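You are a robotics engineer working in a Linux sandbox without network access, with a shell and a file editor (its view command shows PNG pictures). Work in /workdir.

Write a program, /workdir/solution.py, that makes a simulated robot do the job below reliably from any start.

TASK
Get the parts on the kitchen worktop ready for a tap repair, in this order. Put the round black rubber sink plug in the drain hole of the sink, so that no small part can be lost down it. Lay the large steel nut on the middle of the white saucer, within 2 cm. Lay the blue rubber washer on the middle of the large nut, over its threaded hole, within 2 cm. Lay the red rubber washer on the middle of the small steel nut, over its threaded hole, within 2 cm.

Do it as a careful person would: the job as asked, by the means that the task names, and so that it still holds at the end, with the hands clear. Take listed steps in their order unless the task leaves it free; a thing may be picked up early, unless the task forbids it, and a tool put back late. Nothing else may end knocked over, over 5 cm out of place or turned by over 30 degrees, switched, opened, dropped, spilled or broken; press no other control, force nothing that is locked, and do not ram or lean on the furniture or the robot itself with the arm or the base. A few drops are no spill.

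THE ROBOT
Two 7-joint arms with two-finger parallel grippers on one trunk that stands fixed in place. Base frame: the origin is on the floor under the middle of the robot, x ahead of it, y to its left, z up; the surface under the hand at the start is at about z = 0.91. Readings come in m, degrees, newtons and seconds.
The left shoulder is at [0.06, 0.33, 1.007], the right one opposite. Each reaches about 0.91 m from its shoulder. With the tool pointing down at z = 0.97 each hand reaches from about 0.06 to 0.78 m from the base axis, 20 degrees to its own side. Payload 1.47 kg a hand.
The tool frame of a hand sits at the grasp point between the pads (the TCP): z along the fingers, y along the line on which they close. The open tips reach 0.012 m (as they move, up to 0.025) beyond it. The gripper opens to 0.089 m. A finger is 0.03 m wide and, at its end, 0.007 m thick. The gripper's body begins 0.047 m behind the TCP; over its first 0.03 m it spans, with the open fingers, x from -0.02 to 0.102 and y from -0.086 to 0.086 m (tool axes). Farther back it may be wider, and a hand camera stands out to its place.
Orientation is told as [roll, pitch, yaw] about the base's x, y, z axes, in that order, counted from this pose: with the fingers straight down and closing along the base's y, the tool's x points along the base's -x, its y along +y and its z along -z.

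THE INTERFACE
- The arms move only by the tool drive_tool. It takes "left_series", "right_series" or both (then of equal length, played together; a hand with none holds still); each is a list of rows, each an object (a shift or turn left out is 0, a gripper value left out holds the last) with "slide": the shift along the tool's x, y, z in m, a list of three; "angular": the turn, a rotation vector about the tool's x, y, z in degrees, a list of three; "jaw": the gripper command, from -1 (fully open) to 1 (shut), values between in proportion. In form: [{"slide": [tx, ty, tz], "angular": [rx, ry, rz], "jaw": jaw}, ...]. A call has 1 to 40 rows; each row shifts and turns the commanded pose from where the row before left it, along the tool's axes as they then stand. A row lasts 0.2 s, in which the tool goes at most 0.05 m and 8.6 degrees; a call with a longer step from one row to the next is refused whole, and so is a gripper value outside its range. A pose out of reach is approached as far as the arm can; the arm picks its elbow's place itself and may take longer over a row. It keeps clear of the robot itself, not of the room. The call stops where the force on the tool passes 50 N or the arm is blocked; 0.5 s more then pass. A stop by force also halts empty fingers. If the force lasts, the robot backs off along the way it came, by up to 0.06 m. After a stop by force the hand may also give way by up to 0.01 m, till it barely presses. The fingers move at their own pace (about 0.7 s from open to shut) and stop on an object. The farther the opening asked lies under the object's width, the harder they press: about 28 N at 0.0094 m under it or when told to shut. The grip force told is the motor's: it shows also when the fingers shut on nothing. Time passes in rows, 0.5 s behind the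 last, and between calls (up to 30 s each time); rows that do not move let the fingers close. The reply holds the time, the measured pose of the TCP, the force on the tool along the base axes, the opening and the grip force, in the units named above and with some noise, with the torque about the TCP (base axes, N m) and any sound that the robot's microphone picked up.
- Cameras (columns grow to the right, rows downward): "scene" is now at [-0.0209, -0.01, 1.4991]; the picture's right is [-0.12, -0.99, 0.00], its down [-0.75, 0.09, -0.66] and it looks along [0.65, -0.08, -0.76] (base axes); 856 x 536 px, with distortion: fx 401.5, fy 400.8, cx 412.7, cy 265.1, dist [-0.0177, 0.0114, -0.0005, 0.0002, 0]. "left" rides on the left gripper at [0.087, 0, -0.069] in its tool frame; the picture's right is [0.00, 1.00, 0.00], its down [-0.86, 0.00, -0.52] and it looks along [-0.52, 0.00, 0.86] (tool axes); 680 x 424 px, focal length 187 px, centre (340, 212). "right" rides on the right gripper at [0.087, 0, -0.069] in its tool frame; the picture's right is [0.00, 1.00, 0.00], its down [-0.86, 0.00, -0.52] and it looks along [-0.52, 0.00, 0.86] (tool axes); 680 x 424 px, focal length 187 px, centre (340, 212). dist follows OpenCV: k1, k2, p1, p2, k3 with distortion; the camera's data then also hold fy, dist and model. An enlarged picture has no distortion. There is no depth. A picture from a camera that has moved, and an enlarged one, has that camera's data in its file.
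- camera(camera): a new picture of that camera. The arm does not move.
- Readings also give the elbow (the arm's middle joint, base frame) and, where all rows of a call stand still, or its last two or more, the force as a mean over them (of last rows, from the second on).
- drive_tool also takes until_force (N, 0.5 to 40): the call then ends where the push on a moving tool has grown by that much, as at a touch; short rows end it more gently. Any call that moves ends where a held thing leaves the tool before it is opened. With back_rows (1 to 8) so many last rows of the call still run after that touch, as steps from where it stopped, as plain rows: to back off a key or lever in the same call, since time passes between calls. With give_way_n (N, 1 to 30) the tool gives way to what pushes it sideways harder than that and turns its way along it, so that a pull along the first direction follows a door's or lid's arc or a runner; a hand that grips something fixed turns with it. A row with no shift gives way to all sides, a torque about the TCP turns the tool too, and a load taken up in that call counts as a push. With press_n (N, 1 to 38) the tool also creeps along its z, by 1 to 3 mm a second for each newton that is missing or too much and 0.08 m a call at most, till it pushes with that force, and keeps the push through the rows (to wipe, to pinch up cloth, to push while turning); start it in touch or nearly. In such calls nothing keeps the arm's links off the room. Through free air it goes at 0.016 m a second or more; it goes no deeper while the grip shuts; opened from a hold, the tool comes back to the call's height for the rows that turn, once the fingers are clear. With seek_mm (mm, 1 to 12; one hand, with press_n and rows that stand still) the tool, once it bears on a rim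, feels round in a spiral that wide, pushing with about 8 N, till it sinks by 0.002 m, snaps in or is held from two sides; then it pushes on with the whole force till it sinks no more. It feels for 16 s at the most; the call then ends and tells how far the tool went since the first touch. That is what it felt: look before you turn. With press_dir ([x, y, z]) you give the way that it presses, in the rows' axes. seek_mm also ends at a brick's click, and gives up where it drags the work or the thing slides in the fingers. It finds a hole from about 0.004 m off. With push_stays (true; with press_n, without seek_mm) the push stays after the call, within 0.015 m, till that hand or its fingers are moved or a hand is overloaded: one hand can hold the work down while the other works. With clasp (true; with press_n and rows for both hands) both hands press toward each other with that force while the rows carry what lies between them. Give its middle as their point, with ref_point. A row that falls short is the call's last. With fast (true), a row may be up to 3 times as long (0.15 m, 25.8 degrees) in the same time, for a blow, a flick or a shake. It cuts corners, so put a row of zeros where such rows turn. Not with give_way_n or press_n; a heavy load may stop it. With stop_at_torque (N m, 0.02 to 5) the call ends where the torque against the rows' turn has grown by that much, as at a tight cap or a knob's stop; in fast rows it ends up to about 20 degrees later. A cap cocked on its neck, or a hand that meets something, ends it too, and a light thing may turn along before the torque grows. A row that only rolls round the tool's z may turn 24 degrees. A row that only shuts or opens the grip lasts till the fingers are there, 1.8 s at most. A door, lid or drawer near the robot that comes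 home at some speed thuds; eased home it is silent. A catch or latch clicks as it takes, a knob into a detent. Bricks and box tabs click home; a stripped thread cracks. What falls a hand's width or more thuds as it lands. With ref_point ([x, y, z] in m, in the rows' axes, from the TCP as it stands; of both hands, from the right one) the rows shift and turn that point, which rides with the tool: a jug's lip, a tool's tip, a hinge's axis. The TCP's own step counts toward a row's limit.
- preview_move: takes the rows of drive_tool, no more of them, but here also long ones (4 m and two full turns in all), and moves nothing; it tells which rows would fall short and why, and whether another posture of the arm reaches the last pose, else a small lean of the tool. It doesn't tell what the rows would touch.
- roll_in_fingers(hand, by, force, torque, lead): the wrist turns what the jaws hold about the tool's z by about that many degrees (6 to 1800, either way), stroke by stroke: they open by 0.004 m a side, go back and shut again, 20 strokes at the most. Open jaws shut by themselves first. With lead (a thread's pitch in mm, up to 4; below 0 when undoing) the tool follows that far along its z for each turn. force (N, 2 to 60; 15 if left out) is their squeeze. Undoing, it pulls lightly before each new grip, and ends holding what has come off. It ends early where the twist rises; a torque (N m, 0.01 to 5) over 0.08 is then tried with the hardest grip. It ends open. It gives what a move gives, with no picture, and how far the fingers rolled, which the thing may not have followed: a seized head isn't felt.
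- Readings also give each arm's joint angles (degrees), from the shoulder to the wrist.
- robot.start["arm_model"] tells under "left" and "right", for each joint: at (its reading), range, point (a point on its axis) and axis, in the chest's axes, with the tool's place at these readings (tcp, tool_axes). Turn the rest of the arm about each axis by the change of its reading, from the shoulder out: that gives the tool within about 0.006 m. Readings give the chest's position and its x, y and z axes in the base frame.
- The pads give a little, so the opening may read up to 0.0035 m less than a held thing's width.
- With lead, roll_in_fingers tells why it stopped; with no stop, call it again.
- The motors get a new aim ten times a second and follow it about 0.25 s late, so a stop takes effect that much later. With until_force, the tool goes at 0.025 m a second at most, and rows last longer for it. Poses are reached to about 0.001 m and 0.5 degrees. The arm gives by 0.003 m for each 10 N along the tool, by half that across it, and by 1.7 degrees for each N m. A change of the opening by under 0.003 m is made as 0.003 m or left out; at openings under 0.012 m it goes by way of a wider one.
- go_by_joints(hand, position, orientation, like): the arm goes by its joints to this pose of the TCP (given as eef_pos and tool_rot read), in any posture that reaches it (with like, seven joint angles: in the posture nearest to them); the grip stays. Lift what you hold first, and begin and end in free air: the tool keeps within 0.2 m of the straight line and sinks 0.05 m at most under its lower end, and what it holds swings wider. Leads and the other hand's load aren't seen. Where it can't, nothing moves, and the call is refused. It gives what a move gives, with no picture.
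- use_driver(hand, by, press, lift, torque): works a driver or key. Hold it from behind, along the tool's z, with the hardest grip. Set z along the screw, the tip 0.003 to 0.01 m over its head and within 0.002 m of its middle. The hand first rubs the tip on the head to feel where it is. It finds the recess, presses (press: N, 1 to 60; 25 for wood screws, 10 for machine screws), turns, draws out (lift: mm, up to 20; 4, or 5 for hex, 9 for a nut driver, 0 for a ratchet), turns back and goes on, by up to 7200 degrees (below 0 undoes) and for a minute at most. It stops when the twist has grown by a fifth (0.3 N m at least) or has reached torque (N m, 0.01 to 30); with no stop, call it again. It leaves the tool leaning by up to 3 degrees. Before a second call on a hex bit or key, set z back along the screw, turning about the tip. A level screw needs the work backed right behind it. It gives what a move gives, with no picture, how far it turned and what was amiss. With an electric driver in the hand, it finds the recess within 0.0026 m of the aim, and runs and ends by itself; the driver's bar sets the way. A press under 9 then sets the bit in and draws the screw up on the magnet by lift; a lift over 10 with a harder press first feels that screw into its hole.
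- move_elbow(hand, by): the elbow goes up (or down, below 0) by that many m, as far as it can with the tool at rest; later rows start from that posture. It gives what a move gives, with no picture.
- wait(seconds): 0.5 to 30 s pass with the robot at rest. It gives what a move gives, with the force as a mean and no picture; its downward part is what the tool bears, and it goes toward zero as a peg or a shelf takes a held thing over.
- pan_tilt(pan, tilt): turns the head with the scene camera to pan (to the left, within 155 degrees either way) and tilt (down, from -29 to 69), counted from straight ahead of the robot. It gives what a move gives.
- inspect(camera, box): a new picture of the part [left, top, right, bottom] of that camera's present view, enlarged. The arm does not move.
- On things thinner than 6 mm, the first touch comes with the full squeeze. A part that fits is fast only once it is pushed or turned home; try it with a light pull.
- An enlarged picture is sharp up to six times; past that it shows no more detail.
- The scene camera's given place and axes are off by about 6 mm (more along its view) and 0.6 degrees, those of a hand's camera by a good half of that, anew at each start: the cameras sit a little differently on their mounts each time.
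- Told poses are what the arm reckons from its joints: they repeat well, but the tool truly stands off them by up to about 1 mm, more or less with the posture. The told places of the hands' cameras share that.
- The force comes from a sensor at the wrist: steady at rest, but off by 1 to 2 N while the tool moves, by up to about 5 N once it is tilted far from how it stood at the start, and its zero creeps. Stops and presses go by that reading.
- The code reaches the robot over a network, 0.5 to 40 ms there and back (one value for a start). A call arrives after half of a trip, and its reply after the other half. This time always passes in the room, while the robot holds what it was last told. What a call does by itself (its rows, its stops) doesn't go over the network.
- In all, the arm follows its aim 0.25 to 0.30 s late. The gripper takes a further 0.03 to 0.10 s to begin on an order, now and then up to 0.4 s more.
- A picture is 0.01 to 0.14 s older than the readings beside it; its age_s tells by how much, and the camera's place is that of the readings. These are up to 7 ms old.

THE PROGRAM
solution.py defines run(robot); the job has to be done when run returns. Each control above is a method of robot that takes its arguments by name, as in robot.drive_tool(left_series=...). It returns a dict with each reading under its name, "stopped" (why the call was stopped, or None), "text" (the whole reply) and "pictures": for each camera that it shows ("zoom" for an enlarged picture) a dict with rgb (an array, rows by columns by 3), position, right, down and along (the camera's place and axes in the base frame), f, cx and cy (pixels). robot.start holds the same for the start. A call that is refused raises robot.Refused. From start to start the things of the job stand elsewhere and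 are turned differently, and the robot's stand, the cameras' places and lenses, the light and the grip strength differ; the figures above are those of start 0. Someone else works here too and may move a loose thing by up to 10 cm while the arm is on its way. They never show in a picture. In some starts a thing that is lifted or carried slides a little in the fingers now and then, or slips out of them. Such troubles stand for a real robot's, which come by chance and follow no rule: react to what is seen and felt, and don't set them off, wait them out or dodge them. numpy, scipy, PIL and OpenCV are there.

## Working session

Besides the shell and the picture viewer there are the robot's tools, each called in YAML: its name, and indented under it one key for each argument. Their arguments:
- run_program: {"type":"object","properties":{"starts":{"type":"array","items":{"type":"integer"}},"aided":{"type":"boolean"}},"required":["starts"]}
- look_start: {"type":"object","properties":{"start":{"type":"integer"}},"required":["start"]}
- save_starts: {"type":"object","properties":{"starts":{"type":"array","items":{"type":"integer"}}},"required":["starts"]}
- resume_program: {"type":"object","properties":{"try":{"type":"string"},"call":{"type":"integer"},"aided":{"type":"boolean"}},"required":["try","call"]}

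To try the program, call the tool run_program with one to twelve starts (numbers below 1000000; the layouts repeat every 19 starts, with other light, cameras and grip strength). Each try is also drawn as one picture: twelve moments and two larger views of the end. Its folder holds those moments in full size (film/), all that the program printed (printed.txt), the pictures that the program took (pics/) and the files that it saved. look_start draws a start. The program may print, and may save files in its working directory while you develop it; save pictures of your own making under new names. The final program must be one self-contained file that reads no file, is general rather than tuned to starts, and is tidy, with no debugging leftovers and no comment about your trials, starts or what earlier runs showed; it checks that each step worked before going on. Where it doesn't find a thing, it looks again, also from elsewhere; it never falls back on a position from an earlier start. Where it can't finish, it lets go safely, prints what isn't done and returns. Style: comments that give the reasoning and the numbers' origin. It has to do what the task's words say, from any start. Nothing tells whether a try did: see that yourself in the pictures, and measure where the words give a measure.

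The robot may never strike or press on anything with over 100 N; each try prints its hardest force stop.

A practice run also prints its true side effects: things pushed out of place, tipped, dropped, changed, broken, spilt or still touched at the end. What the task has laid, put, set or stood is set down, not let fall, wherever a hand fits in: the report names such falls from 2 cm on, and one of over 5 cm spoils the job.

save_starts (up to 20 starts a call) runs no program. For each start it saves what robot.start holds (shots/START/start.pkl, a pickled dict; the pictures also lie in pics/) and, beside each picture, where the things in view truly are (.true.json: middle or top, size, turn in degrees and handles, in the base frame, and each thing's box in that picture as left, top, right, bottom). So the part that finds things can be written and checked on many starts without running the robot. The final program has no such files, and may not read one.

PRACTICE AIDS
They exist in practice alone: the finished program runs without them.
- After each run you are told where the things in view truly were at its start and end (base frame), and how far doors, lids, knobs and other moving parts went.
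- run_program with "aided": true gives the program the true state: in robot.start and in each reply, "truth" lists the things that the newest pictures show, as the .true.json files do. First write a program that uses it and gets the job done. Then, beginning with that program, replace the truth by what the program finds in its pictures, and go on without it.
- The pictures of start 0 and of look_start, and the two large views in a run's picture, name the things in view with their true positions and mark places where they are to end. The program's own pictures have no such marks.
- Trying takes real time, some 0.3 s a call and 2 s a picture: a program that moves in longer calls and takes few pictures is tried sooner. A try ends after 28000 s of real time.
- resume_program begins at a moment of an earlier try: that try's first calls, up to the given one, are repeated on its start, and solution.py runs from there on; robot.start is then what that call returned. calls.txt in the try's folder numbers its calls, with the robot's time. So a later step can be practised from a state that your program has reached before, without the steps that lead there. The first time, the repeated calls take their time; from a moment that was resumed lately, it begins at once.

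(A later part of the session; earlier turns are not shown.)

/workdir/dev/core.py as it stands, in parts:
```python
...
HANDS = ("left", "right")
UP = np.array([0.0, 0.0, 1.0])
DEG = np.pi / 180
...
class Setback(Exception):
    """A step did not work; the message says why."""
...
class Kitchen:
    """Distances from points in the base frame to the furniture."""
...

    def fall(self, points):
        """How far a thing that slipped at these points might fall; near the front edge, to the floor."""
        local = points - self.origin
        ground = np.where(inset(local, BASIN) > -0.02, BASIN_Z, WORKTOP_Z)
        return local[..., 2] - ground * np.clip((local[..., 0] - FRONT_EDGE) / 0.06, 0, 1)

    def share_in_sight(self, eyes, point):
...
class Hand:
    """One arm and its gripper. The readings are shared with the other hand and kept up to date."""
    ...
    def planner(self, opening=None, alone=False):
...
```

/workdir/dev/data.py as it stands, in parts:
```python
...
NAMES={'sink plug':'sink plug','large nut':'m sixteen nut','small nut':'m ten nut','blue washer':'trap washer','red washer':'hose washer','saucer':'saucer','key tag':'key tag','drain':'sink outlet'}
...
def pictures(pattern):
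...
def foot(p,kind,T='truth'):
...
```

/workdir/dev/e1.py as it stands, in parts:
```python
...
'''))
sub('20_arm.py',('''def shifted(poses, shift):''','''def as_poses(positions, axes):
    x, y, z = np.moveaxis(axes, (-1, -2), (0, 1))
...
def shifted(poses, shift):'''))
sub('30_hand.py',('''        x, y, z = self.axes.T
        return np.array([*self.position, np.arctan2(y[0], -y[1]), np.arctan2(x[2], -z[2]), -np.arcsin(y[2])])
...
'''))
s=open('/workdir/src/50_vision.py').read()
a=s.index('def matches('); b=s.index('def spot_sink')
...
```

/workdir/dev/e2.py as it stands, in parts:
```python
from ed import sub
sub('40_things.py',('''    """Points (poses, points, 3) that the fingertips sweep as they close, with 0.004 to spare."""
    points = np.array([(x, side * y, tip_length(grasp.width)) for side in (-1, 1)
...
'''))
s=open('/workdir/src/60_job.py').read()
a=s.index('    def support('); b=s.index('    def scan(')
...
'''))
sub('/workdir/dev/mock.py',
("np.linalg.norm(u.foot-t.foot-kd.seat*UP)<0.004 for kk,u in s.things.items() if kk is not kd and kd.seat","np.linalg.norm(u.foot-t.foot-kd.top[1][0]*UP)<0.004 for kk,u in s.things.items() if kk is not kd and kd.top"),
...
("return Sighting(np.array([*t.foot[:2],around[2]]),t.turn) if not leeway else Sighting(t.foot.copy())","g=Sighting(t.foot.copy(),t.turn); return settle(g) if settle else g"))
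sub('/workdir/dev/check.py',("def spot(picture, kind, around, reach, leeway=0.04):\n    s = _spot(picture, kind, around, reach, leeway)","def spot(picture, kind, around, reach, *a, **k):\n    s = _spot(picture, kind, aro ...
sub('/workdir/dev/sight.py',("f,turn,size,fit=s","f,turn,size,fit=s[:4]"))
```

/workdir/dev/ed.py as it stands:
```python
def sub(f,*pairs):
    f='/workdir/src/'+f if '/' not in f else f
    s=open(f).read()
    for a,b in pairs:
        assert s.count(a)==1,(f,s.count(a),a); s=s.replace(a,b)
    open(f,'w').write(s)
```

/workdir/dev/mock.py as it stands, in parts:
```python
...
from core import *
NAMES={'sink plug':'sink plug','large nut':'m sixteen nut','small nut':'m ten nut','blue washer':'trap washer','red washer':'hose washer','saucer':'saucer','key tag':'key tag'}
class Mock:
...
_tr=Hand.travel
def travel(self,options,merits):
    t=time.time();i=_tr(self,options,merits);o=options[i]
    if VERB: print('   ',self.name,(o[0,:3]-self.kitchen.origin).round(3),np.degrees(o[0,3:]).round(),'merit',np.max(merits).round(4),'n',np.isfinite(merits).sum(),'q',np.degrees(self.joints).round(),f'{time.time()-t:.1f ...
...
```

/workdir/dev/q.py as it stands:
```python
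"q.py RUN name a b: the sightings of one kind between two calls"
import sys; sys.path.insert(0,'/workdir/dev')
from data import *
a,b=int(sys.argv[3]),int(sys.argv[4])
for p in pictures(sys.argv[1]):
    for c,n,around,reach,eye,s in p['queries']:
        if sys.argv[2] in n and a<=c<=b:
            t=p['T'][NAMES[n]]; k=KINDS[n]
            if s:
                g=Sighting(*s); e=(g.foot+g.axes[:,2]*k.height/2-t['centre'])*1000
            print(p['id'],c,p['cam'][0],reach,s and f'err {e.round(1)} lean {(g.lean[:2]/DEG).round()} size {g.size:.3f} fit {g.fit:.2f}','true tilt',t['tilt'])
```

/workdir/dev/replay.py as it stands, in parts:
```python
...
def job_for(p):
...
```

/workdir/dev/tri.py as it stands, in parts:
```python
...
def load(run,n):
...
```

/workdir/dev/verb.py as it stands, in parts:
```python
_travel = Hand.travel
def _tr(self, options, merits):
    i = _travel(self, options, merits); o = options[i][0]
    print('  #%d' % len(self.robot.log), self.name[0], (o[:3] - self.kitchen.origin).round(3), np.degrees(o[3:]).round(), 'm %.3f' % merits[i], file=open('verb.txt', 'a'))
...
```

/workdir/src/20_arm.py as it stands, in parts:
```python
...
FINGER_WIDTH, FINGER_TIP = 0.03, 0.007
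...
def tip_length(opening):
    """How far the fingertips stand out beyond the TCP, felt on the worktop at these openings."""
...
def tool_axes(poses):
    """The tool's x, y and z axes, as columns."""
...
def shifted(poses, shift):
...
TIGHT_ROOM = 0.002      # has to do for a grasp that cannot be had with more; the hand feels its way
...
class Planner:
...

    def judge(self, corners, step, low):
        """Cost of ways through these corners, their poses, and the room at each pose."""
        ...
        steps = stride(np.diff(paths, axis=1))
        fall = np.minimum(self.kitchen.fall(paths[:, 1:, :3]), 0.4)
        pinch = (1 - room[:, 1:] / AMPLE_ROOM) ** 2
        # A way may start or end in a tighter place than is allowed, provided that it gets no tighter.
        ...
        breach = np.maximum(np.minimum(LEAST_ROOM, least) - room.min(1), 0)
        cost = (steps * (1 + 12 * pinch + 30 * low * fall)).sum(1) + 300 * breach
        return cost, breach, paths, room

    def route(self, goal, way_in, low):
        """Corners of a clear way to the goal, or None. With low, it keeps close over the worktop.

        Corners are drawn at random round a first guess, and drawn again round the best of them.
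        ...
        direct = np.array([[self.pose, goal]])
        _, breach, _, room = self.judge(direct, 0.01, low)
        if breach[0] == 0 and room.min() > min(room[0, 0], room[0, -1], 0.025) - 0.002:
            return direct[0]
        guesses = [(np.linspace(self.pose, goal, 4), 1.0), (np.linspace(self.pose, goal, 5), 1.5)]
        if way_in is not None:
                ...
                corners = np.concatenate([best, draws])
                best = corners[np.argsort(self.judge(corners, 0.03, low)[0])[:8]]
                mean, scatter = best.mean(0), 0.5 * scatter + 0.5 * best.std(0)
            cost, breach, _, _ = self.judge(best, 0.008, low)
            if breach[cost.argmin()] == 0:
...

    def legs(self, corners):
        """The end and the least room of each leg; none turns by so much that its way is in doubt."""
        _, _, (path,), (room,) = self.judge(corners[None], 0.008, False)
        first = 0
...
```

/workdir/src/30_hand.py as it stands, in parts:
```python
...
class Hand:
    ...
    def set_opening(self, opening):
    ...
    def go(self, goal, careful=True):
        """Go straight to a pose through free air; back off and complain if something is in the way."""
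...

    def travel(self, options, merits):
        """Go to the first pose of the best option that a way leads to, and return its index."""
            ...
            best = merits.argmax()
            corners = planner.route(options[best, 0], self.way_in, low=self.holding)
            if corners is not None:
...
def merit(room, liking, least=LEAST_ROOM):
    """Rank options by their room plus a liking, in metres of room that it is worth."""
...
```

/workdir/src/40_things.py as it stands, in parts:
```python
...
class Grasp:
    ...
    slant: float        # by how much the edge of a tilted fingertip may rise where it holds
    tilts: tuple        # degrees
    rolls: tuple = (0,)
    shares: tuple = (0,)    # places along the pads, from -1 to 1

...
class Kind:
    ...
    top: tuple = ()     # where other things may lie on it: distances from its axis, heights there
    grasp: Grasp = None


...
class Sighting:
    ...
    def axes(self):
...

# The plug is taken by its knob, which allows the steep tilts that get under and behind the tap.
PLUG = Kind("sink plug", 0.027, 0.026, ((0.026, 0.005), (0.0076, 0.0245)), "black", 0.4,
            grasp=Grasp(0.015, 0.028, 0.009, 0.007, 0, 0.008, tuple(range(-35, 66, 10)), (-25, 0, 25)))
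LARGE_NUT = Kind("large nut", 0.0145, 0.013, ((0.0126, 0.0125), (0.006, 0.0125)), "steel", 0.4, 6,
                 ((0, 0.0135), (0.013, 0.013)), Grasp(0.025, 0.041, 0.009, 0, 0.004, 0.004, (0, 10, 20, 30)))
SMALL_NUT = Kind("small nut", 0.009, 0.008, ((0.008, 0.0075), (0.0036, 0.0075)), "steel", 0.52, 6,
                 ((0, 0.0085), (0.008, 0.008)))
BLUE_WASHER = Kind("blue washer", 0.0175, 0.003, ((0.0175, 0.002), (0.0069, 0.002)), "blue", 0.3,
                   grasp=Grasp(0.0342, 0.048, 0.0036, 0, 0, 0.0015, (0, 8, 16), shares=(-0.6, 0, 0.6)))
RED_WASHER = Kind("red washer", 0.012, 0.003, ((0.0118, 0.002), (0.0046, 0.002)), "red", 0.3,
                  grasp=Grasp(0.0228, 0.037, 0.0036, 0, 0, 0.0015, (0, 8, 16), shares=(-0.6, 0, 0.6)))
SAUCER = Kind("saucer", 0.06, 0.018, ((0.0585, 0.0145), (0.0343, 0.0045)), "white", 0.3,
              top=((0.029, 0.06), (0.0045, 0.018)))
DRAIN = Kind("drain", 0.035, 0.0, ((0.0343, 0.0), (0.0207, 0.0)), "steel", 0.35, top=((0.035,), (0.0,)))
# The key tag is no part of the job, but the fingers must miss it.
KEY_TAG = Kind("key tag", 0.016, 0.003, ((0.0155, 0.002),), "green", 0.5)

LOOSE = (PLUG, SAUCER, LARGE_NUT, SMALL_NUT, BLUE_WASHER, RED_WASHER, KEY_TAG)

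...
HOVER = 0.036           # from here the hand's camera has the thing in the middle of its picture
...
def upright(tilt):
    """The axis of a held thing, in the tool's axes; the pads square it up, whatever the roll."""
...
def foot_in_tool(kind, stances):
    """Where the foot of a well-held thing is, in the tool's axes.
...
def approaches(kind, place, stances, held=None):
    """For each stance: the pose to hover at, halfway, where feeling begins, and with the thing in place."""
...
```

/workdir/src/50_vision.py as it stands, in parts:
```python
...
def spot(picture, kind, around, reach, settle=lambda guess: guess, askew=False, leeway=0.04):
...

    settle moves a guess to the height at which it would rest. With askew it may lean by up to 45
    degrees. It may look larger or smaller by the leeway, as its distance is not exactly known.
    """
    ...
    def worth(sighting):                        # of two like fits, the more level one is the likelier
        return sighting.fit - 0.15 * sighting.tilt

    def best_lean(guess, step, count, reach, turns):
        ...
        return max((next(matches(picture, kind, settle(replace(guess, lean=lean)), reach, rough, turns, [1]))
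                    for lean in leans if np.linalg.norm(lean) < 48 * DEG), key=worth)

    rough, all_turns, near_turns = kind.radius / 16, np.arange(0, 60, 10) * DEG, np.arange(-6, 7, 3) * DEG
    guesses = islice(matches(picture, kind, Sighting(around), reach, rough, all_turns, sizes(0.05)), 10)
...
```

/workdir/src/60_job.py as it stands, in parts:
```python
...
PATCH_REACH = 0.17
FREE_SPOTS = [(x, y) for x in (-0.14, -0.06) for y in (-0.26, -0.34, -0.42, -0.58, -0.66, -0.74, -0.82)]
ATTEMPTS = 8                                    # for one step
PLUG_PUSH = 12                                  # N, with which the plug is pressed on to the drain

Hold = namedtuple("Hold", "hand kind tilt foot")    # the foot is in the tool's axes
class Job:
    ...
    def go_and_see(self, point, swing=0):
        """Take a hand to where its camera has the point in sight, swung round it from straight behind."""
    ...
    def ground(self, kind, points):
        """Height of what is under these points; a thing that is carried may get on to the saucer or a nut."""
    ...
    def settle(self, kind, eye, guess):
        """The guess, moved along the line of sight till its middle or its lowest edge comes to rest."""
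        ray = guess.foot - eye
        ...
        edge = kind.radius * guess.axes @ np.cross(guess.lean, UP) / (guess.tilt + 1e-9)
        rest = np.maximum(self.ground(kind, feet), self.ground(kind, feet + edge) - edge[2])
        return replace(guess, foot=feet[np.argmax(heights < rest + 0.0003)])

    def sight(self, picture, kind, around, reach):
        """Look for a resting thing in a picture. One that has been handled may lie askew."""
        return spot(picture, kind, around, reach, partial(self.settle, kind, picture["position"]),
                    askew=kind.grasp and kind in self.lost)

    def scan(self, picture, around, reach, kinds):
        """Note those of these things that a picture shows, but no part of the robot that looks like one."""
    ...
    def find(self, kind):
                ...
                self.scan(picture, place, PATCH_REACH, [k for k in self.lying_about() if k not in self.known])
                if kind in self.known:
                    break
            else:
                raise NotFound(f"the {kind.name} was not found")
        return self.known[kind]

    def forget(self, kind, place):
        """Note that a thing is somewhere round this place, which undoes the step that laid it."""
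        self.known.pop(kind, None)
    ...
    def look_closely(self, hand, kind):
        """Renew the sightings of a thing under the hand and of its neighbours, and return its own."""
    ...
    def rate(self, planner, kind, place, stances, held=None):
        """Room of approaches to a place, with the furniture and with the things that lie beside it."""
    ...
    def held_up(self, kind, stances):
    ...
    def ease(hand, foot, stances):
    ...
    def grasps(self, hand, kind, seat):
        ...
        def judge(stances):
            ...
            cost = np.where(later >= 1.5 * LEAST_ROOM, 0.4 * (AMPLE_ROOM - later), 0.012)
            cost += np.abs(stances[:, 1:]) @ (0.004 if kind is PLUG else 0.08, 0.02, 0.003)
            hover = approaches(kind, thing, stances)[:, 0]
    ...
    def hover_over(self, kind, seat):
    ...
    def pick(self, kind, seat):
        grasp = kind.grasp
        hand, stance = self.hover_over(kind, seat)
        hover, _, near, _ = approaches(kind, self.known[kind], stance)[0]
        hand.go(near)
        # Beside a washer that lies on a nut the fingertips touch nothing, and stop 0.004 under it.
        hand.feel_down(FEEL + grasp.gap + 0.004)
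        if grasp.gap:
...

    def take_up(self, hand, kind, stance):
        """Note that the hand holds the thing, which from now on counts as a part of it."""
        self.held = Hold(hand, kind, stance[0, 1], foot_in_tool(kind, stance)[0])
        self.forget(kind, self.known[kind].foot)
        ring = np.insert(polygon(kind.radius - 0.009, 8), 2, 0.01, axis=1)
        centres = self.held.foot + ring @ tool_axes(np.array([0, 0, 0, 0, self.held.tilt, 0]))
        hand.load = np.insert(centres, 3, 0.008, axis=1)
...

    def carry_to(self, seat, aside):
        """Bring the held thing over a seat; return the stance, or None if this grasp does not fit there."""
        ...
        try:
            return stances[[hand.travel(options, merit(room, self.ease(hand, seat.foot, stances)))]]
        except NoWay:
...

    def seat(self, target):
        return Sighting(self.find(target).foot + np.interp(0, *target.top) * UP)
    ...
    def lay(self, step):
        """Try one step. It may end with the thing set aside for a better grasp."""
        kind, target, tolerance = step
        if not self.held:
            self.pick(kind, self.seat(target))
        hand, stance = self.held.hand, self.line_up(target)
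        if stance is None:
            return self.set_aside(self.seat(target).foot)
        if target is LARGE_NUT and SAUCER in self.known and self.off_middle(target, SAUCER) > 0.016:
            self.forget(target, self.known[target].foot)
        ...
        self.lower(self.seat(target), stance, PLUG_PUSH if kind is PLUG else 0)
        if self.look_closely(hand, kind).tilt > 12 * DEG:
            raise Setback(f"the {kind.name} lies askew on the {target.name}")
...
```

View /workdir/dev/t.png

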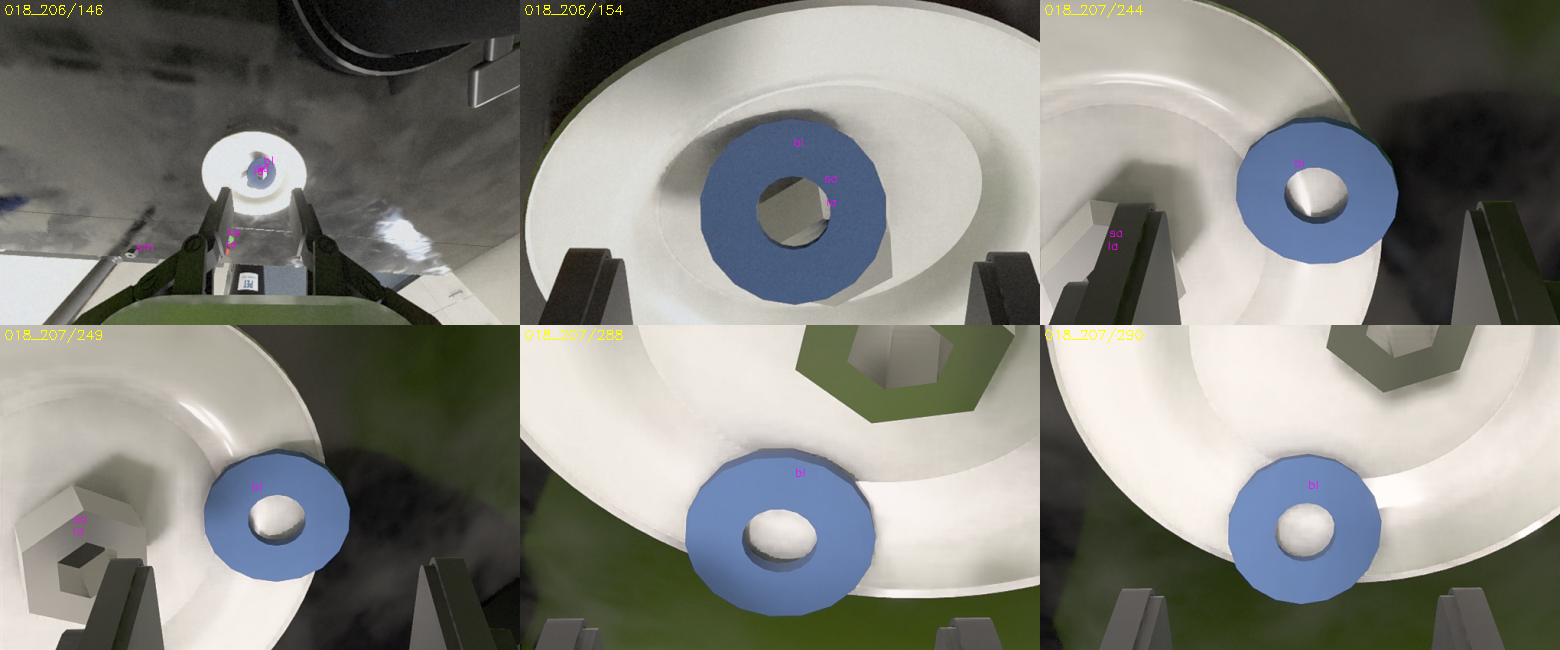

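```bash
cd /workdir; cat > dev/events.py <<'E'
"list mover events and slips in aided logs"
import pickle,glob,sys,numpy as np
np.set_printoptions(suppress=True,linewidth=200,precision=3)
N=['sink plug','m sixteen nut','m ten nut','trap washer','hose washer','saucer','key tag']
for d in sorted(glob.glob(f'/workdir/runs/{sys.argv[1]}*')):
    try: L=pickle.load(open(d+'/log.pkl','rb'))['log']
    except: continue
    T={};st={};tg={};asked={'left':.089,'right':.089}
    for i,(n,a,r) in enumerate(L):
        old=dict(T);pst=dict(st);st.update(r)
        for t in r.get('truth') or []: T[t['name']]=t
        for h in asked:
            for row in (a or {}).get(h+'_series',[]):
                if 'jaw' in row: asked[h]=(1-row['jaw'])/2*.089; tg[h]=st['t']
        if 'left the tool' in (r.get('stopped') or ''):
            h='left' if 'left_series' in a else 'right'; p=np.array(st[h+'_eef_pos'])
            k=min((k for k in N if k in old),key=lambda k:np.linalg.norm(np.array(old[k]['centre'])-pst[h+'_eef_pos']))
            print(d[-12:],i,'SLIP',k,'after %.1f s (call began %.1f)'%(st['t']-tg[h],pst['t']-tg[h]),'at',p,'->',T[k]['centre'],'tilt',T[k]['tilt'])
        for k in N:
            if k in old and k in T and 'left_eef_pos' in pst:
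                m=np.array(T[k]['centre'])-old[k]['centre']
                dist=min((np.linalg.norm(np.array(pst[h+'_eef_pos'])-old[k]['centre']),np.linalg.norm(np.array(st[h+'_eef_pos'])-old[k]['centre']),pst[h+'_width']>asked[h]+.0015,pst[h+'_grip_force']) for h in asked)
                if np.linalg.norm(m[:2])>.006 and abs(m[2])<.003 and T[k]['centre'][2]<.93 and T[k]['centre'][2]>.9: print(d[-12:],i,'MOVED',k,m,'hand dist before/after %.3f %.3f'%dist[:2],'grip',dist[3])
E
python3 dev/events.py 01
```

```text
s/010_start5 45 MOVED sink plug [0.009 0.011 0.   ] hand dist before/after 0.041 0.030 grip 21.9
/012_start18 122 MOVED hose washer [0.017 0.056 0.   ] hand dist before/after 0.065 0.029 grip 0.0
014_start190 89 MOVED hose washer [-0.061 -0.025  0.   ] hand dist before/after 0.065 0.029 grip 0.0
014_start190 106 SLIP hose washer after 1.9 s (call began 0.8) at [ 0.335 -0.585  0.96 ] -> [0.335, -0.586, 0.911] tilt 0
014_start194 70 SLIP trap washer after 3.9 s (call began 2.8) at [0.519 0.031 0.981] -> [0.522, 0.065, 0.912] tilt 0
014_start196 32 SLIP sink plug after 23.9 s (call began 22.5) at [0.423 0.258 0.984] -> [0.406, 0.343, 0.791] tilt 32
014_start197 43 MOVED saucer [ 0.076 -0.031  0.   ] hand dist before/after 0.185 0.125 grip 0.0
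014_start198 115 SLIP hose washer after 3.9 s (call began 2.7) at [ 0.297 -0.502  0.978] -> [0.289, -0.55, 0.911] tilt 0
014_start199 14 MOVED sink plug [-0.055  0.082  0.   ] hand dist before/after 0.115 0.064 grip 0.1
015_start200 26 SLIP sink plug after 7.2 s (call began 5.7) at [0.481 0.102 0.987] -> [0.507, 0.045, 0.925] tilt 0
015_start200 139 SLIP hose washer after 4.4 s (call began 2.8) at [ 0.363 -0.141  0.977] -> [0.342, -0.184, 0.911] tilt 0
015_start203 66 MOVED m sixteen nut [-0.03  -0.052  0.   ] hand dist before/after 0.428 0.063 grip 0.0
015_start203 68 MOVED m sixteen nut [-0.005 -0.008  0.   ] hand dist before/after 0.086 0.086 grip 0.1
015_start203 107 SLIP trap washer after 3.7 s (call began 2.7) at [ 0.467 -0.412  0.983] -> [0.473, -0.365, 0.911] tilt 0
016_start205 78 MOVED m sixteen nut [-0.079 -0.032  0.   ] hand dist before/after 0.065 0.028 grip 0.0
018_start207 66 MOVED m sixteen nut [-0.047  0.017  0.   ] hand dist before/after 0.359 0.063 grip 0.0
018_start207 67 MOVED m sixteen nut [-0.012  0.005  0.   ] hand dist before/after 0.083 0.083 grip 0.1
018_start207 68 MOVED m sixteen nut [-0.007  0.003  0.   ] hand dist before/after 0.092 0.092 grip 0.1
018_start207 156 SLIP trap washer after 0.7 s (call began 0.0) at [ 0.523 -0.479  0.958] -> [0.528, -0.47, 0.925] tilt 31
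018_start207 229 MOVED m sixteen nut [-0.007  0.002  0.   ] hand dist before/after 0.051 0.060 grip 0.4
```

```bash
cd /workdir/dev; python3 - <<'E'
from ed import sub
sub('60_job.py',('''        """The guess, moved along the line of sight till its middle or its lowest edge comes to rest."""''','''        """The guess, moved along the line of sight till it comes to rest; if askew, on its lowest edge."""'''),
('''        rest = np.maximum(self.ground(kind, feet), self.ground(kind, feet + edge) - edge[2])
''','''        rest = self.ground(kind, feet + edge) - edge[2]
        if guess.tilt < ASKEW:
            rest = np.maximum(rest, self.ground(kind, feet))
'''),('.tilt > 12 * DEG:','.tilt > ASKEW:'),
('''PLUG_PUSH = 12 ''','''ASKEW = 12 * DEG                                # a level thing is seen to lean by up to 7 degrees
PLUG_PUSH = 12 '''))
sub('40_things.py',('0.004, 0.004, (0, 10, 20, 30))','0.004, 0.004, range(-30, 31, 10))'),
('0.048, 0.0036, 0, 0, 0.0015, (0, 8, 16)','0.048, 0.0036, 0, 0, 0.0015, range(-32, 33, 8)'),
('0.037, 0.0036, 0, 0, 0.0015, (0, 8, 16)','0.037, 0.0036, 0, 0, 0.0015, range(-32, 33, 8)'),
('tuple(range(-35, 66, 10))','range(-35, 66, 10)'),('    tilts: tuple        # degrees','    tilts: range        # degrees'))
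E
cat > state.py <<'E'
"a Job as it stood after a call of a logged aided run (things level, from the truth)"
import sys; sys.path.insert(0,'/workdir/dev')
from data import *
def job_at(run,call):
    L=pickle.load(open(glob.glob(f'/workdir/runs/{run}*')[0]+'/log.pkl','rb'))['log']; st={};T={}
    for _,_,r in L[:call+1]:
        st.update(r)
        for t in r.get('truth') or []: T[t['name']]=t
    class R: start={**st,'pictures':{'scene':None}}
    j=Job(R); j.kitchen=Kitchen(T['sink outlet']['top'][:2]); j.hands=l,r=[Hand(R,j.readings,n,j.kitchen) for n in HANDS]; l.other,r.other=r,l
    for k in (*LOOSE,DRAIN):
        f=foot({'T':T},k,'T')
        if f is not None: j.known[k]=Sighting(f,T[NAMES[k.name]].get('yaw',0)*DEG)
    return j,T
E
cd ..; python3 dev/build.py; cat > dev/x.py <<'E'
import sys; sys.path.insert(0,'/workdir/dev')
from state import *
j,T=job_at('018_start206',128)
c=np.array(T['trap washer']['centre']); g=Sighting(c,lean=np.array([25,25,0])*DEG); g.foot=c-g.axes[:,2]*.0015; j.known[BLUE_WASHER]=g
print(c-j.kitchen.origin)
for h in j.hands:
    st,m=j.grasps(h,BLUE_WASHER,j.seat(LARGE_NUT)); o=np.argsort(-m)[:8]
    print(h.name,np.isfinite(m).sum())
    room=j.rate(h.planner(.048,alone=True),BLUE_WASHER,g,st); hu=j.held_up(BLUE_WASHER,st); A=approaches(BLUE_WASHER,g,st)
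    for i in o: print(np.round(st[i]/(DEG,DEG,DEG,1),1),'m %.3f room %.3f up %.2f'%(m[i],room[i],hu[i]),np.degrees(A[i,0,3:]).round())
E
OMP_NUM_THREADS=1 python3 dev/x.py
```

```text
[-0.054 -0.911  0.927]
left 0
[  0.  -32.    0.   -0.6] m -inf room -4.716 up 2.52 [ -6. -59.  24.]
[  0. -32.   0.   0.] m -inf room -4.625 up 2.36 [ -6. -59.  24.]
[  0.  -32.    0.    0.6] m -inf room -4.205 up 2.21 [ -6. -59.  24.]
[  0.  -24.    0.   -0.6] m -inf room -4.781 up 2.65 [ -6. -51.  24.]
[  0. -24.   0.   0.] m -inf room -4.781 up 2.46 [ -6. -51.  24.]
[  0.  -24.    0.    0.6] m -inf room -4.782 up 2.27 [ -6. -51.  24.]
[  0.  -16.    0.   -0.6] m -inf room -4.703 up 2.90 [ -6. -43.  24.]
[  0. -16.   0.   0.] m -inf room -4.726 up 2.63 [ -6. -43.  24.]
right 88
[315.   32.    0.    0.6] m -0.015 room 0.004 up 0.85 [-45.  -3.  -0.]
[135.  -32.    0.   -0.6] m -0.017 room 0.009 up 0.85 [135.   3.   0.]
[315.  32.   0.   0.] m -0.019 room 0.003 up 1.14 [-45.  -3.  -0.]
[315.   32.    0.   -0.6] m -0.022 room 0.003 up 1.35 [-45.  -3.  -0.]
[135. -32.   0.   0.] m -0.026 room 0.011 up 1.14 [135.   3.   0.]
[300.   32.    0.    0.6] m -0.029 room 0.007 up 2.23 [-57.  -2.  -9.]
[135.  -24.    0.   -0.6] m -0.031 room 0.009 up 1.93 [135.  11.   0.]
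[300.  32.   0.   0.] m -0.032 room 0.007 up 2.49 [-57.  -2.  -9.]
```

```bash
cd /workdir; cat > dev/x.py <<'E'
import pickle,glob,sys,numpy as np
np.set_printoptions(suppress=True,linewidth=200,precision=3)
for run,call in (('014_start190',106),('014_start194',70),('014_start196',32),('014_start198',115),('015_start200',26),('015_start200',139),('015_start203',107)):
    L=pickle.load(open(f'/workdir/runs/{run}/log.pkl','rb'))['log']; a=L[call][1]; h='left' if 'left_series' in a else 'right'
    P=[];i=call
    while True:
        n,a,r=L[i]
        if n=='drive_tool':
            P.append(np.array(r[h+'_eef_pos']))
            if 'jaw' in a[h+'_series'][0]: break
        i-=1
    rows=L[call][1][h+'_series']; leg=sum(np.linalg.norm(r['slide']) for r in rows)
    print(run,call,'from grasp',P[0]-P[-1],'path %.3f'%np.linalg.norm(np.diff(P,axis=0),axis=1).sum(),'leg %.3f done %.3f'%(leg,np.linalg.norm(P[0]-P[1])))
E
python3 dev/x.py; python3 dev/calls.py 014_start196 30 40 plug | cut -c1-170
```

```text
014_start190 106 from grasp [ 0.    -0.     0.025] path 0.025 leg 0.036 done 0.020
014_start194 70 from grasp [-0.007 -0.068  0.046] path 0.110 leg 0.198 done 0.069
014_start196 32 from grasp [-0.129  0.173  0.036] path 0.736 leg 0.102 done 0.101
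014_start198 115 from grasp [0.012 0.075 0.043] path 0.117 leg 0.248 done 0.076
015_start200 26 from grasp [-0.171  0.185  0.039] path 0.327 leg 0.308 done 0.135
015_start200 139 from grasp [0.044 0.098 0.042] path 0.148 leg 0.355 done 0.108
015_start203 107 from grasp [-0.008 -0.071  0.048] path 0.112 leg 0.179 done 0.071
30 60 l 2  [0.5384 0.3566 0.8247] [  -0.  -24. -138.] w 0.0148 G 22.0 F [-0.6 -0.2 -0.3]  ([0.53, 0.35, 0.79], 0)
31 66 l 14 10 [0.4766 0.3123 0.9171] [  -1.  -28. -118.] w 0.0148 G 21.1 F [-0.1 -0.3 -0.3]  ([0.469, 0.302, 0.883], 4)
32 67 l 5  [0.4234 0.2583 0.9844] [   1.  -31. -104.] w 0.0056 G 0.1 F [-0.4 -0.2 -0.1]  the held thing left the tool ([0.406, 0.343, 0.791], 32)
33 inspect scene ([0.402, 0.34, 0.797], 45)
34 69 l 1 jaw [0.4233 0.2583 0.9844] [   1.  -31. -104.] w 0.0275 G 0.0 F [ 0.1 -0.2  0. ]  ([0.419, 0.356, 0.78], 0)
35 72 l 11  [0.4285 0.3442 0.8451] [  -1.  -28. -170.] w 0.0275 G 0.1 F [-0.1 -0.4  0.1]  ([0.419, 0.356, 0.78], 0)
36 inspect left ([0.419, 0.356, 0.78], 0)
37 74 l 3 10 [0.4452 0.3606 0.8449] [  -1.  -28. -170.] w 0.0275 G 0.0 F [-0.1 -0.5  0.2]  ([0.419, 0.356, 0.78], 0)
38 inspect left ([0.419, 0.356, 0.78], 0)
39 76 l 4 10 [0.4283 0.3571 0.813 ] [  -1.  -28. -170.] w 0.0275 G 0.0 F [ 0.  -0.4  0.4]  ([0.419, 0.356, 0.78], 0)
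40 78 l 6 2.5 [0.4287 0.3574 0.8032] [  -1.  -28. -170.] w 0.0275 G 0.1 F [-0.2 -0.1  1.1]  the force on the tool changed by as much as  ([0.419, 0.356, 0.78], 0)
```

```bash
cd /workdir/dev
cat > e3.py <<'E'
from ed import sub
sub('20_arm.py',
('def judge(self, corners, step, low):','def judge(self, corners, step, fall=None):'),
('''        fall = np.minimum(self.kitchen.fall(paths[:, 1:, :3]), 0.4)
''','''        risk = 30 * np.minimum(fall(paths[:, 1:, :3]), 0.4) if fall else 0
'''),
('12 * pinch + 30 * low * fall','12 * pinch + risk'),
('''    def route(self, goal, way_in, low):
        """Corners of a clear way to the goal, or None. With low, it keeps close over the worktop.
''','''    def route(self, goal, way_in, fall):
        """Corners of a clear way to the goal, or None. With a load, fall tells where a slip would be bad.
'''),
('''        _, breach, _, room = self.judge(direct, 0.01, low)
        if breach[0] == 0 and room.min() > min(room[0, 0], room[0, -1], 0.025) - 0.002:
            return direct[0]
''','''        _, (breach,), (path,), (room,) = self.judge(direct, 0.01)
        falls = fall(path[:, :3]) if fall else np.zeros(2)
        if (breach == 0 and room.min() > min(*room[[0, -1]], 0.025) - 0.002
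                and falls.max() < falls[[0, -1]].max() + 0.02):
            return direct[0]
'''),
('self.judge(corners, 0.03, low)','self.judge(corners, 0.03, fall)'),('self.judge(best, 0.008, low)','self.judge(best, 0.008, fall)'),
('self.judge(corners[None], 0.008, False)','self.judge(corners[None], 0.008)'))
sub('30_hand.py',('def travel(self, options, merits):','def travel(self, options, merits, fall=None):'),('self.way_in, low=self.holding)','self.way_in, fall)'))
sub('40_things.py',
('''    rolls: tuple = (0,)
''','''    tilt_cost: float    # metres of room that a radian less of tilt is worth
    rolls: tuple = (0,)
'''),
('''    grasp: Grasp = None
''','''    leans: tuple = (0, 0)   # degrees between which it may lean after a fall
    grasp: Grasp = None
'''))
s=open('/workdir/src/40_things.py').read()
a=s.index('# The plug is taken by its knob'); b=s.index('SAUCER = Kind')
s=s[:a]+'''# The plug is taken by its knob, which allows the steep tilts that get under and behind the tap.
PLUG = Kind("sink plug", 0.027, 0.026, ((0.026, 0.005), (0.0076, 0.0245)), "black", 0.4, leans=(0, 25),
            grasp=Grasp(0.015, 0.028, 0.009, 0.007, 0, 0.008, range(-35, 66, 10), 0.004, (-25, 0, 25)))
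# On its back it rests on knob and rim, leaning by 46 degrees, and is taken across the disc.
TIPPED_PLUG = Kind("tipped plug", 0.027, 0.005, ((0.0265, 0.005),), "black", 0.5, leans=(38, 55),
                   grasp=Grasp(0.053, 0.07, 0.007, -0.015, 0, 0.003, range(20, 81, 10), -0.05))
LARGE_NUT = Kind("large nut", 0.0145, 0.013, ((0.0126, 0.0125), (0.006, 0.0125)), "steel", 0.4, sides=6,
                 top=((0, 0.0135), (0.013, 0.013)), leans=(0, 35),
                 grasp=Grasp(0.025, 0.041, 0.009, 0, 0.004, 0.004, range(-30, 31, 10), 0.08))
SMALL_NUT = Kind("small nut", 0.009, 0.008, ((0.008, 0.0075), (0.0036, 0.0075)), "steel", 0.52, sides=6,
                 top=((0, 0.0085), (0.008, 0.008)))
RING_GRASP = partial(Grasp, squeeze=0.0036, ledge=0, gap=0, slant=0.0015, tilts=range(-32, 33, 8),
                     tilt_cost=0.08, shares=(-0.6, 0, 0.6))
BLUE_WASHER = Kind("blue washer", 0.0175, 0.003, ((0.0175, 0.002), (0.0069, 0.002)), "blue", 0.3,
                   leans=(0, 48), grasp=RING_GRASP(0.0342, 0.048))
RED_WASHER = Kind("red washer", 0.012, 0.003, ((0.0118, 0.002), (0.0046, 0.002)), "red", 0.3,
                  leans=(0, 48), grasp=RING_GRASP(0.0228, 0.037))
'''+s[b:]
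open('/workdir/src/40_things.py','w').write(s)
sub('50_vision.py',
('''With askew it may lean by up to 45
    degrees. It may look larger or smaller by the leeway, as its distance is not exactly known.''','''With askew it may lean as after a
    fall. It may look larger or smaller by the leeway, as its distance is not exactly known.'''),
('sighting.fit - 0.15 * sighting.tilt','sighting.fit - 0.15 * (sighting.tilt - least)'),
('if np.linalg.norm(lean) < 48 * DEG)','if least <= np.linalg.norm(lean) <= most)'),
('''    rough, all_turns, near_turns =''','''    least, most = np.multiply(kind.leans, DEG)
    rough, all_turns, near_turns ='''))
sub('60_job.py',
('askew=kind.grasp and kind in self.lost)','askew=kind.leans[0] or kind.leans[1] and kind in self.lost)'),
('(0.004 if kind is PLUG else 0.08, 0.02, 0.003)','(grasp.tilt_cost, 0.02, 0.003)'),
('''                if kind in self.known:
                    break
            else:
''','''                if kind in self.known:
                    break
                if kind is PLUG and kind in self.lost:
                    self.scan(picture, place, PATCH_REACH, [TIPPED_PLUG])
                    if TIPPED_PLUG in self.known:
                        raise Setback("the sink plug lies on its back")
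            else:
'''),
('''        self.held = Hold(hand, kind, stance[0, 1], foot_in_tool(kind, stance)[0])
''','''        tilt, foot = stance[0, 1], foot_in_tool(kind, stance)[0]
        if kind is TIPPED_PLUG:
            tilt, foot = TURNED_OVER, foot - 0.025 * upright(TURNED_OVER)       # the bottom of its rim
        self.held = Hold(hand, kind, tilt, foot)
'''),
('''centres = self.held.foot + ring @ tool_axes(np.array([0, 0, 0, 0, self.held.tilt, 0]))''','''centres = foot + ring @ tool_axes(np.array([0, 0, 0, 0, tilt, 0]))'''),
('''PLUG_PUSH = 12 ''','''TURNED_OVER = -40 * DEG                         # tilted back any further, the camera meets the worktop
PLUG_PUSH = 12 '''),
('ATTEMPTS = 8 ','ATTEMPTS = 10'),
('''    def carry_to(self, seat, aside):''','''    def fall(self, points):
        """How far a thing that slipped here might fall. The saucer counts as deep, as it is hard to pick from."""
        beyond = np.linalg.norm(points[..., :2] - self.known[SAUCER].foot[:2], axis=-1) if SAUCER in self.known else 1
        return self.kitchen.fall(points) + np.interp(beyond - SAUCER.radius, (0.02, 0.04), (0.15, 0))

    def carry_to(self, seat, aside):'''),
('self.ease(hand, seat.foot, stances)))]]','self.ease(hand, seat.foot, stances)), self.fall)]]'),
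('''        hand, stance = self.hover_over(kind, seat)
        hover, _, near, _''','''        hand, stance = self.hover_over(kind, seat)
        if self.on_slope(kind):
            self.sweep_in(hand, kind)
            hand, stance = self.hover_over(kind, seat)
        hover, _, near, _'''),
('''    def take_up(self, hand, kind, stance):''','''    def on_slope(self, kind):
        """Whether a washer lies snug on the saucer's slope, where the fingertips cannot get at its edge."""
        foot = self.known[kind].foot
        return (kind in (BLUE_WASHER, RED_WASHER) and SAUCER in self.known
                and 0.027 < self.off_middle(kind, SAUCER) < SAUCER.radius and foot[2] < self.ground(kind, foot) + 0.005)

    def sweep_in(self, hand, kind):
        """Push a washer down the slope to the saucer's floor, with a corner of the shut fingers."""
        middle, distance = self.known[SAUCER].foot, self.off_middle(kind, SAUCER)
        outward = (self.known[kind].foot - middle) * (1, 1, 0) / distance
        (inner, outer), (low, high) = SAUCER.top
        slope = (high - low) / (outer - inner)
        # The corner runs 0.001 over the slope, and the rest of the fingertips is raised off it.
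        ends = np.array([[distance + kind.radius + 0.008], [inner + 0.008]])
        corners = middle + ends * outward + (low + 0.001 + slope * (ends - inner)) * UP
        options = []
        for way in (1, -1):
            angles = np.arctan2(way * outward[1], way * outward[0]), way * (np.arctan(slope) + 5 * DEG), 0
            poses = np.column_stack([corners, [angles] * 2])
            poses[:, :3] -= tool_axes(poses) @ (-way * FINGER_WIDTH / 2, 0, tip_length(0))
            options.append([shifted(poses[0], 0.025 * UP), *poses, shifted(poses[1], HOVER * UP)])
        options = np.array(options)
        hand.set_opening(0)
        for pose in options[hand.travel(options, merit(hand.planner().rate(options), 0, TIGHT_ROOM)), 1:]:
            hand.go(pose)
        self.known[kind] = Sighting(corners[1] - kind.radius * outward)
        if LARGE_NUT in self.known and self.off_middle(LARGE_NUT, SAUCER) < inner:      # it may have been pushed
            self.look_closely(self.go_and_see(middle), LARGE_NUT)

    def take_up(self, hand, kind, stance):'''),
('''    def seat(self, target):''','''    def turn_over(self):
        """Stand the tipped plug on its rim, leaning so far the other way that it comes to lie flat.

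        Where the basin is too narrow for a steep grasp, it takes a second go, on the open worktop.
        """
        self.pick(TIPPED_PLUG, self.seat(DRAIN))
        self.set_aside(self.held.hand.position)
        self.forget(PLUG, self.known.pop(TIPPED_PLUG).foot)

    def seat(self, target):'''),
('''        kind, target, tolerance = step
''','''        kind, target, tolerance = step
        if TIPPED_PLUG in self.known:
            return self.turn_over()
'''),
('self.off_middle(target, SAUCER) > 0.016','self.off_middle(target, SAUCER) > 0.014'))
sub('/workdir/dev/mock.py',("def travel(self,options,merits):\n    t=time.time();i=_tr(self,options,merits)","def travel(self,options,merits,fall=None):\n    t=time.time();i=_tr(self,options,merits,fall)"))
sub('/workdir/dev/verb.py',("def _tr(self, options, merits):\n    i = _travel(self, options, merits)","def _tr(self, options, merits, fall=None):\n    i = _travel(self, options, merits, fall)"))
sub('/workdir/dev/check.py',("{'sink plug':'sink plug',","{'sink plug':'sink plug','tipped plug':'sink plug',"))
sub('/workdir/dev/data.py',("{'sink plug':'sink plug',","{'sink plug':'sink plug','tipped plug':'sink plug',"),("(*LOOSE,DRAIN)","(*LOOSE,DRAIN,TIPPED_PLUG)"))
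E
python3 e3.py; cd ..; python3 dev/build.py; cat > dev/x.py <<'E'
import sys; sys.argv=['','016_start204','1']; sys.path.insert(0,'/workdir/dev')
from replay import *
n=0
for p in pictures('016_start204'):
    qs=[q for q in p['queries'] if q[1]=='sink plug' and q[0]>31]
    if not qs: continue
    _,_,around,reach,eye,old=qs[0]; t=p['T']['sink plug']; inr=np.abs(t['centre']-around)[:2].max()<reach
    n+=1
    if not inr and n>25: continue
    j=job_for(p); p['position']=eye; out=[]
    for k in (PLUG,TIPPED_PLUG):
        s=j.sight(p,k,around,reach); out.append(s and f"{((s.foot-t['centre'])*1000).round()} {(s.lean[:2]/DEG).round()} size {s.size:.2f} fit {s.fit:.2f}")
    print(p['id'],p['cam'],'in reach' if inr else '-',out,flush=True)
    if n>70: break
print(t)
E
OMP_NUM_THREADS=1 timeout 500 python3 dev/x.py
```

```text
016_204/041 left in reach [None, '[1. 3. 5.] [-40. -20.] size 0.96 fit 0.59']
016_204/044 scene in reach [None, None]
016_204/045 left in reach [None, '[0. 3. 2.] [-35. -20.] size 0.96 fit 0.60']
016_204/046 scene in reach [None, None]
016_204/050 scene - [None, None]
016_204/053 scene - [None, None]
016_204/054 scene - [None, None]
016_204/055 scene - [None, None]
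016_204/059 scene - [None, None]
016_204/060 scene - [None, None]
016_204/061 scene - [None, None]
016_204/064 scene - [None, None]
016_204/066 left in reach [None, '[-0.  2.  2.] [-35. -20.] size 0.96 fit 0.70']
016_204/068 left in reach [None, None]
016_204/073 left - [None, None]
016_204/079 left - [None, None]
016_204/081 left - [None, None]
016_204/086 right - [None, None]
016_204/089 right - [None, None]
016_204/091 right - [None, None]
016_204/093 right - [None, None]
016_204/096 right - [None, None]
016_204/101 left in reach [None, '[1. 5. 3.] [-35. -20.] size 0.96 fit 0.69']
016_204/103 left in reach [None, None]
016_204/108 left - [None, None]
016_204/140 left in reach [None, None]
016_204/143 left in reach [None, None]
016_204/175 scene in reach [None, None]
016_204/176 scene in reach [None, None]
016_204/198 left in reach [None, '[-0.  2.  2.] [-35. -20.] size 0.96 fit 0.70']
016_204/200 left in reach [None, '[0. 3. 2.] [-35. -20.] size 0.96 fit 0.60']
016_204/229 left in reach [None, '[0. 5. 4.] [-40. -15.] size 0.96 fit 0.60']
016_204/231 left in reach [None, '[1. 3. 2.] [-35. -20.] size 0.96 fit 0.64']
016_204/264 left in reach [None, None]
{'name': 'sink plug', 'centre': [0.468, 0.35, 0.782], 'size': [0.054, 0.054, 0.026], 'yaw': -44.0, 'tilt': 134, 'foot_top_z': [0.75, 0.813]}
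```

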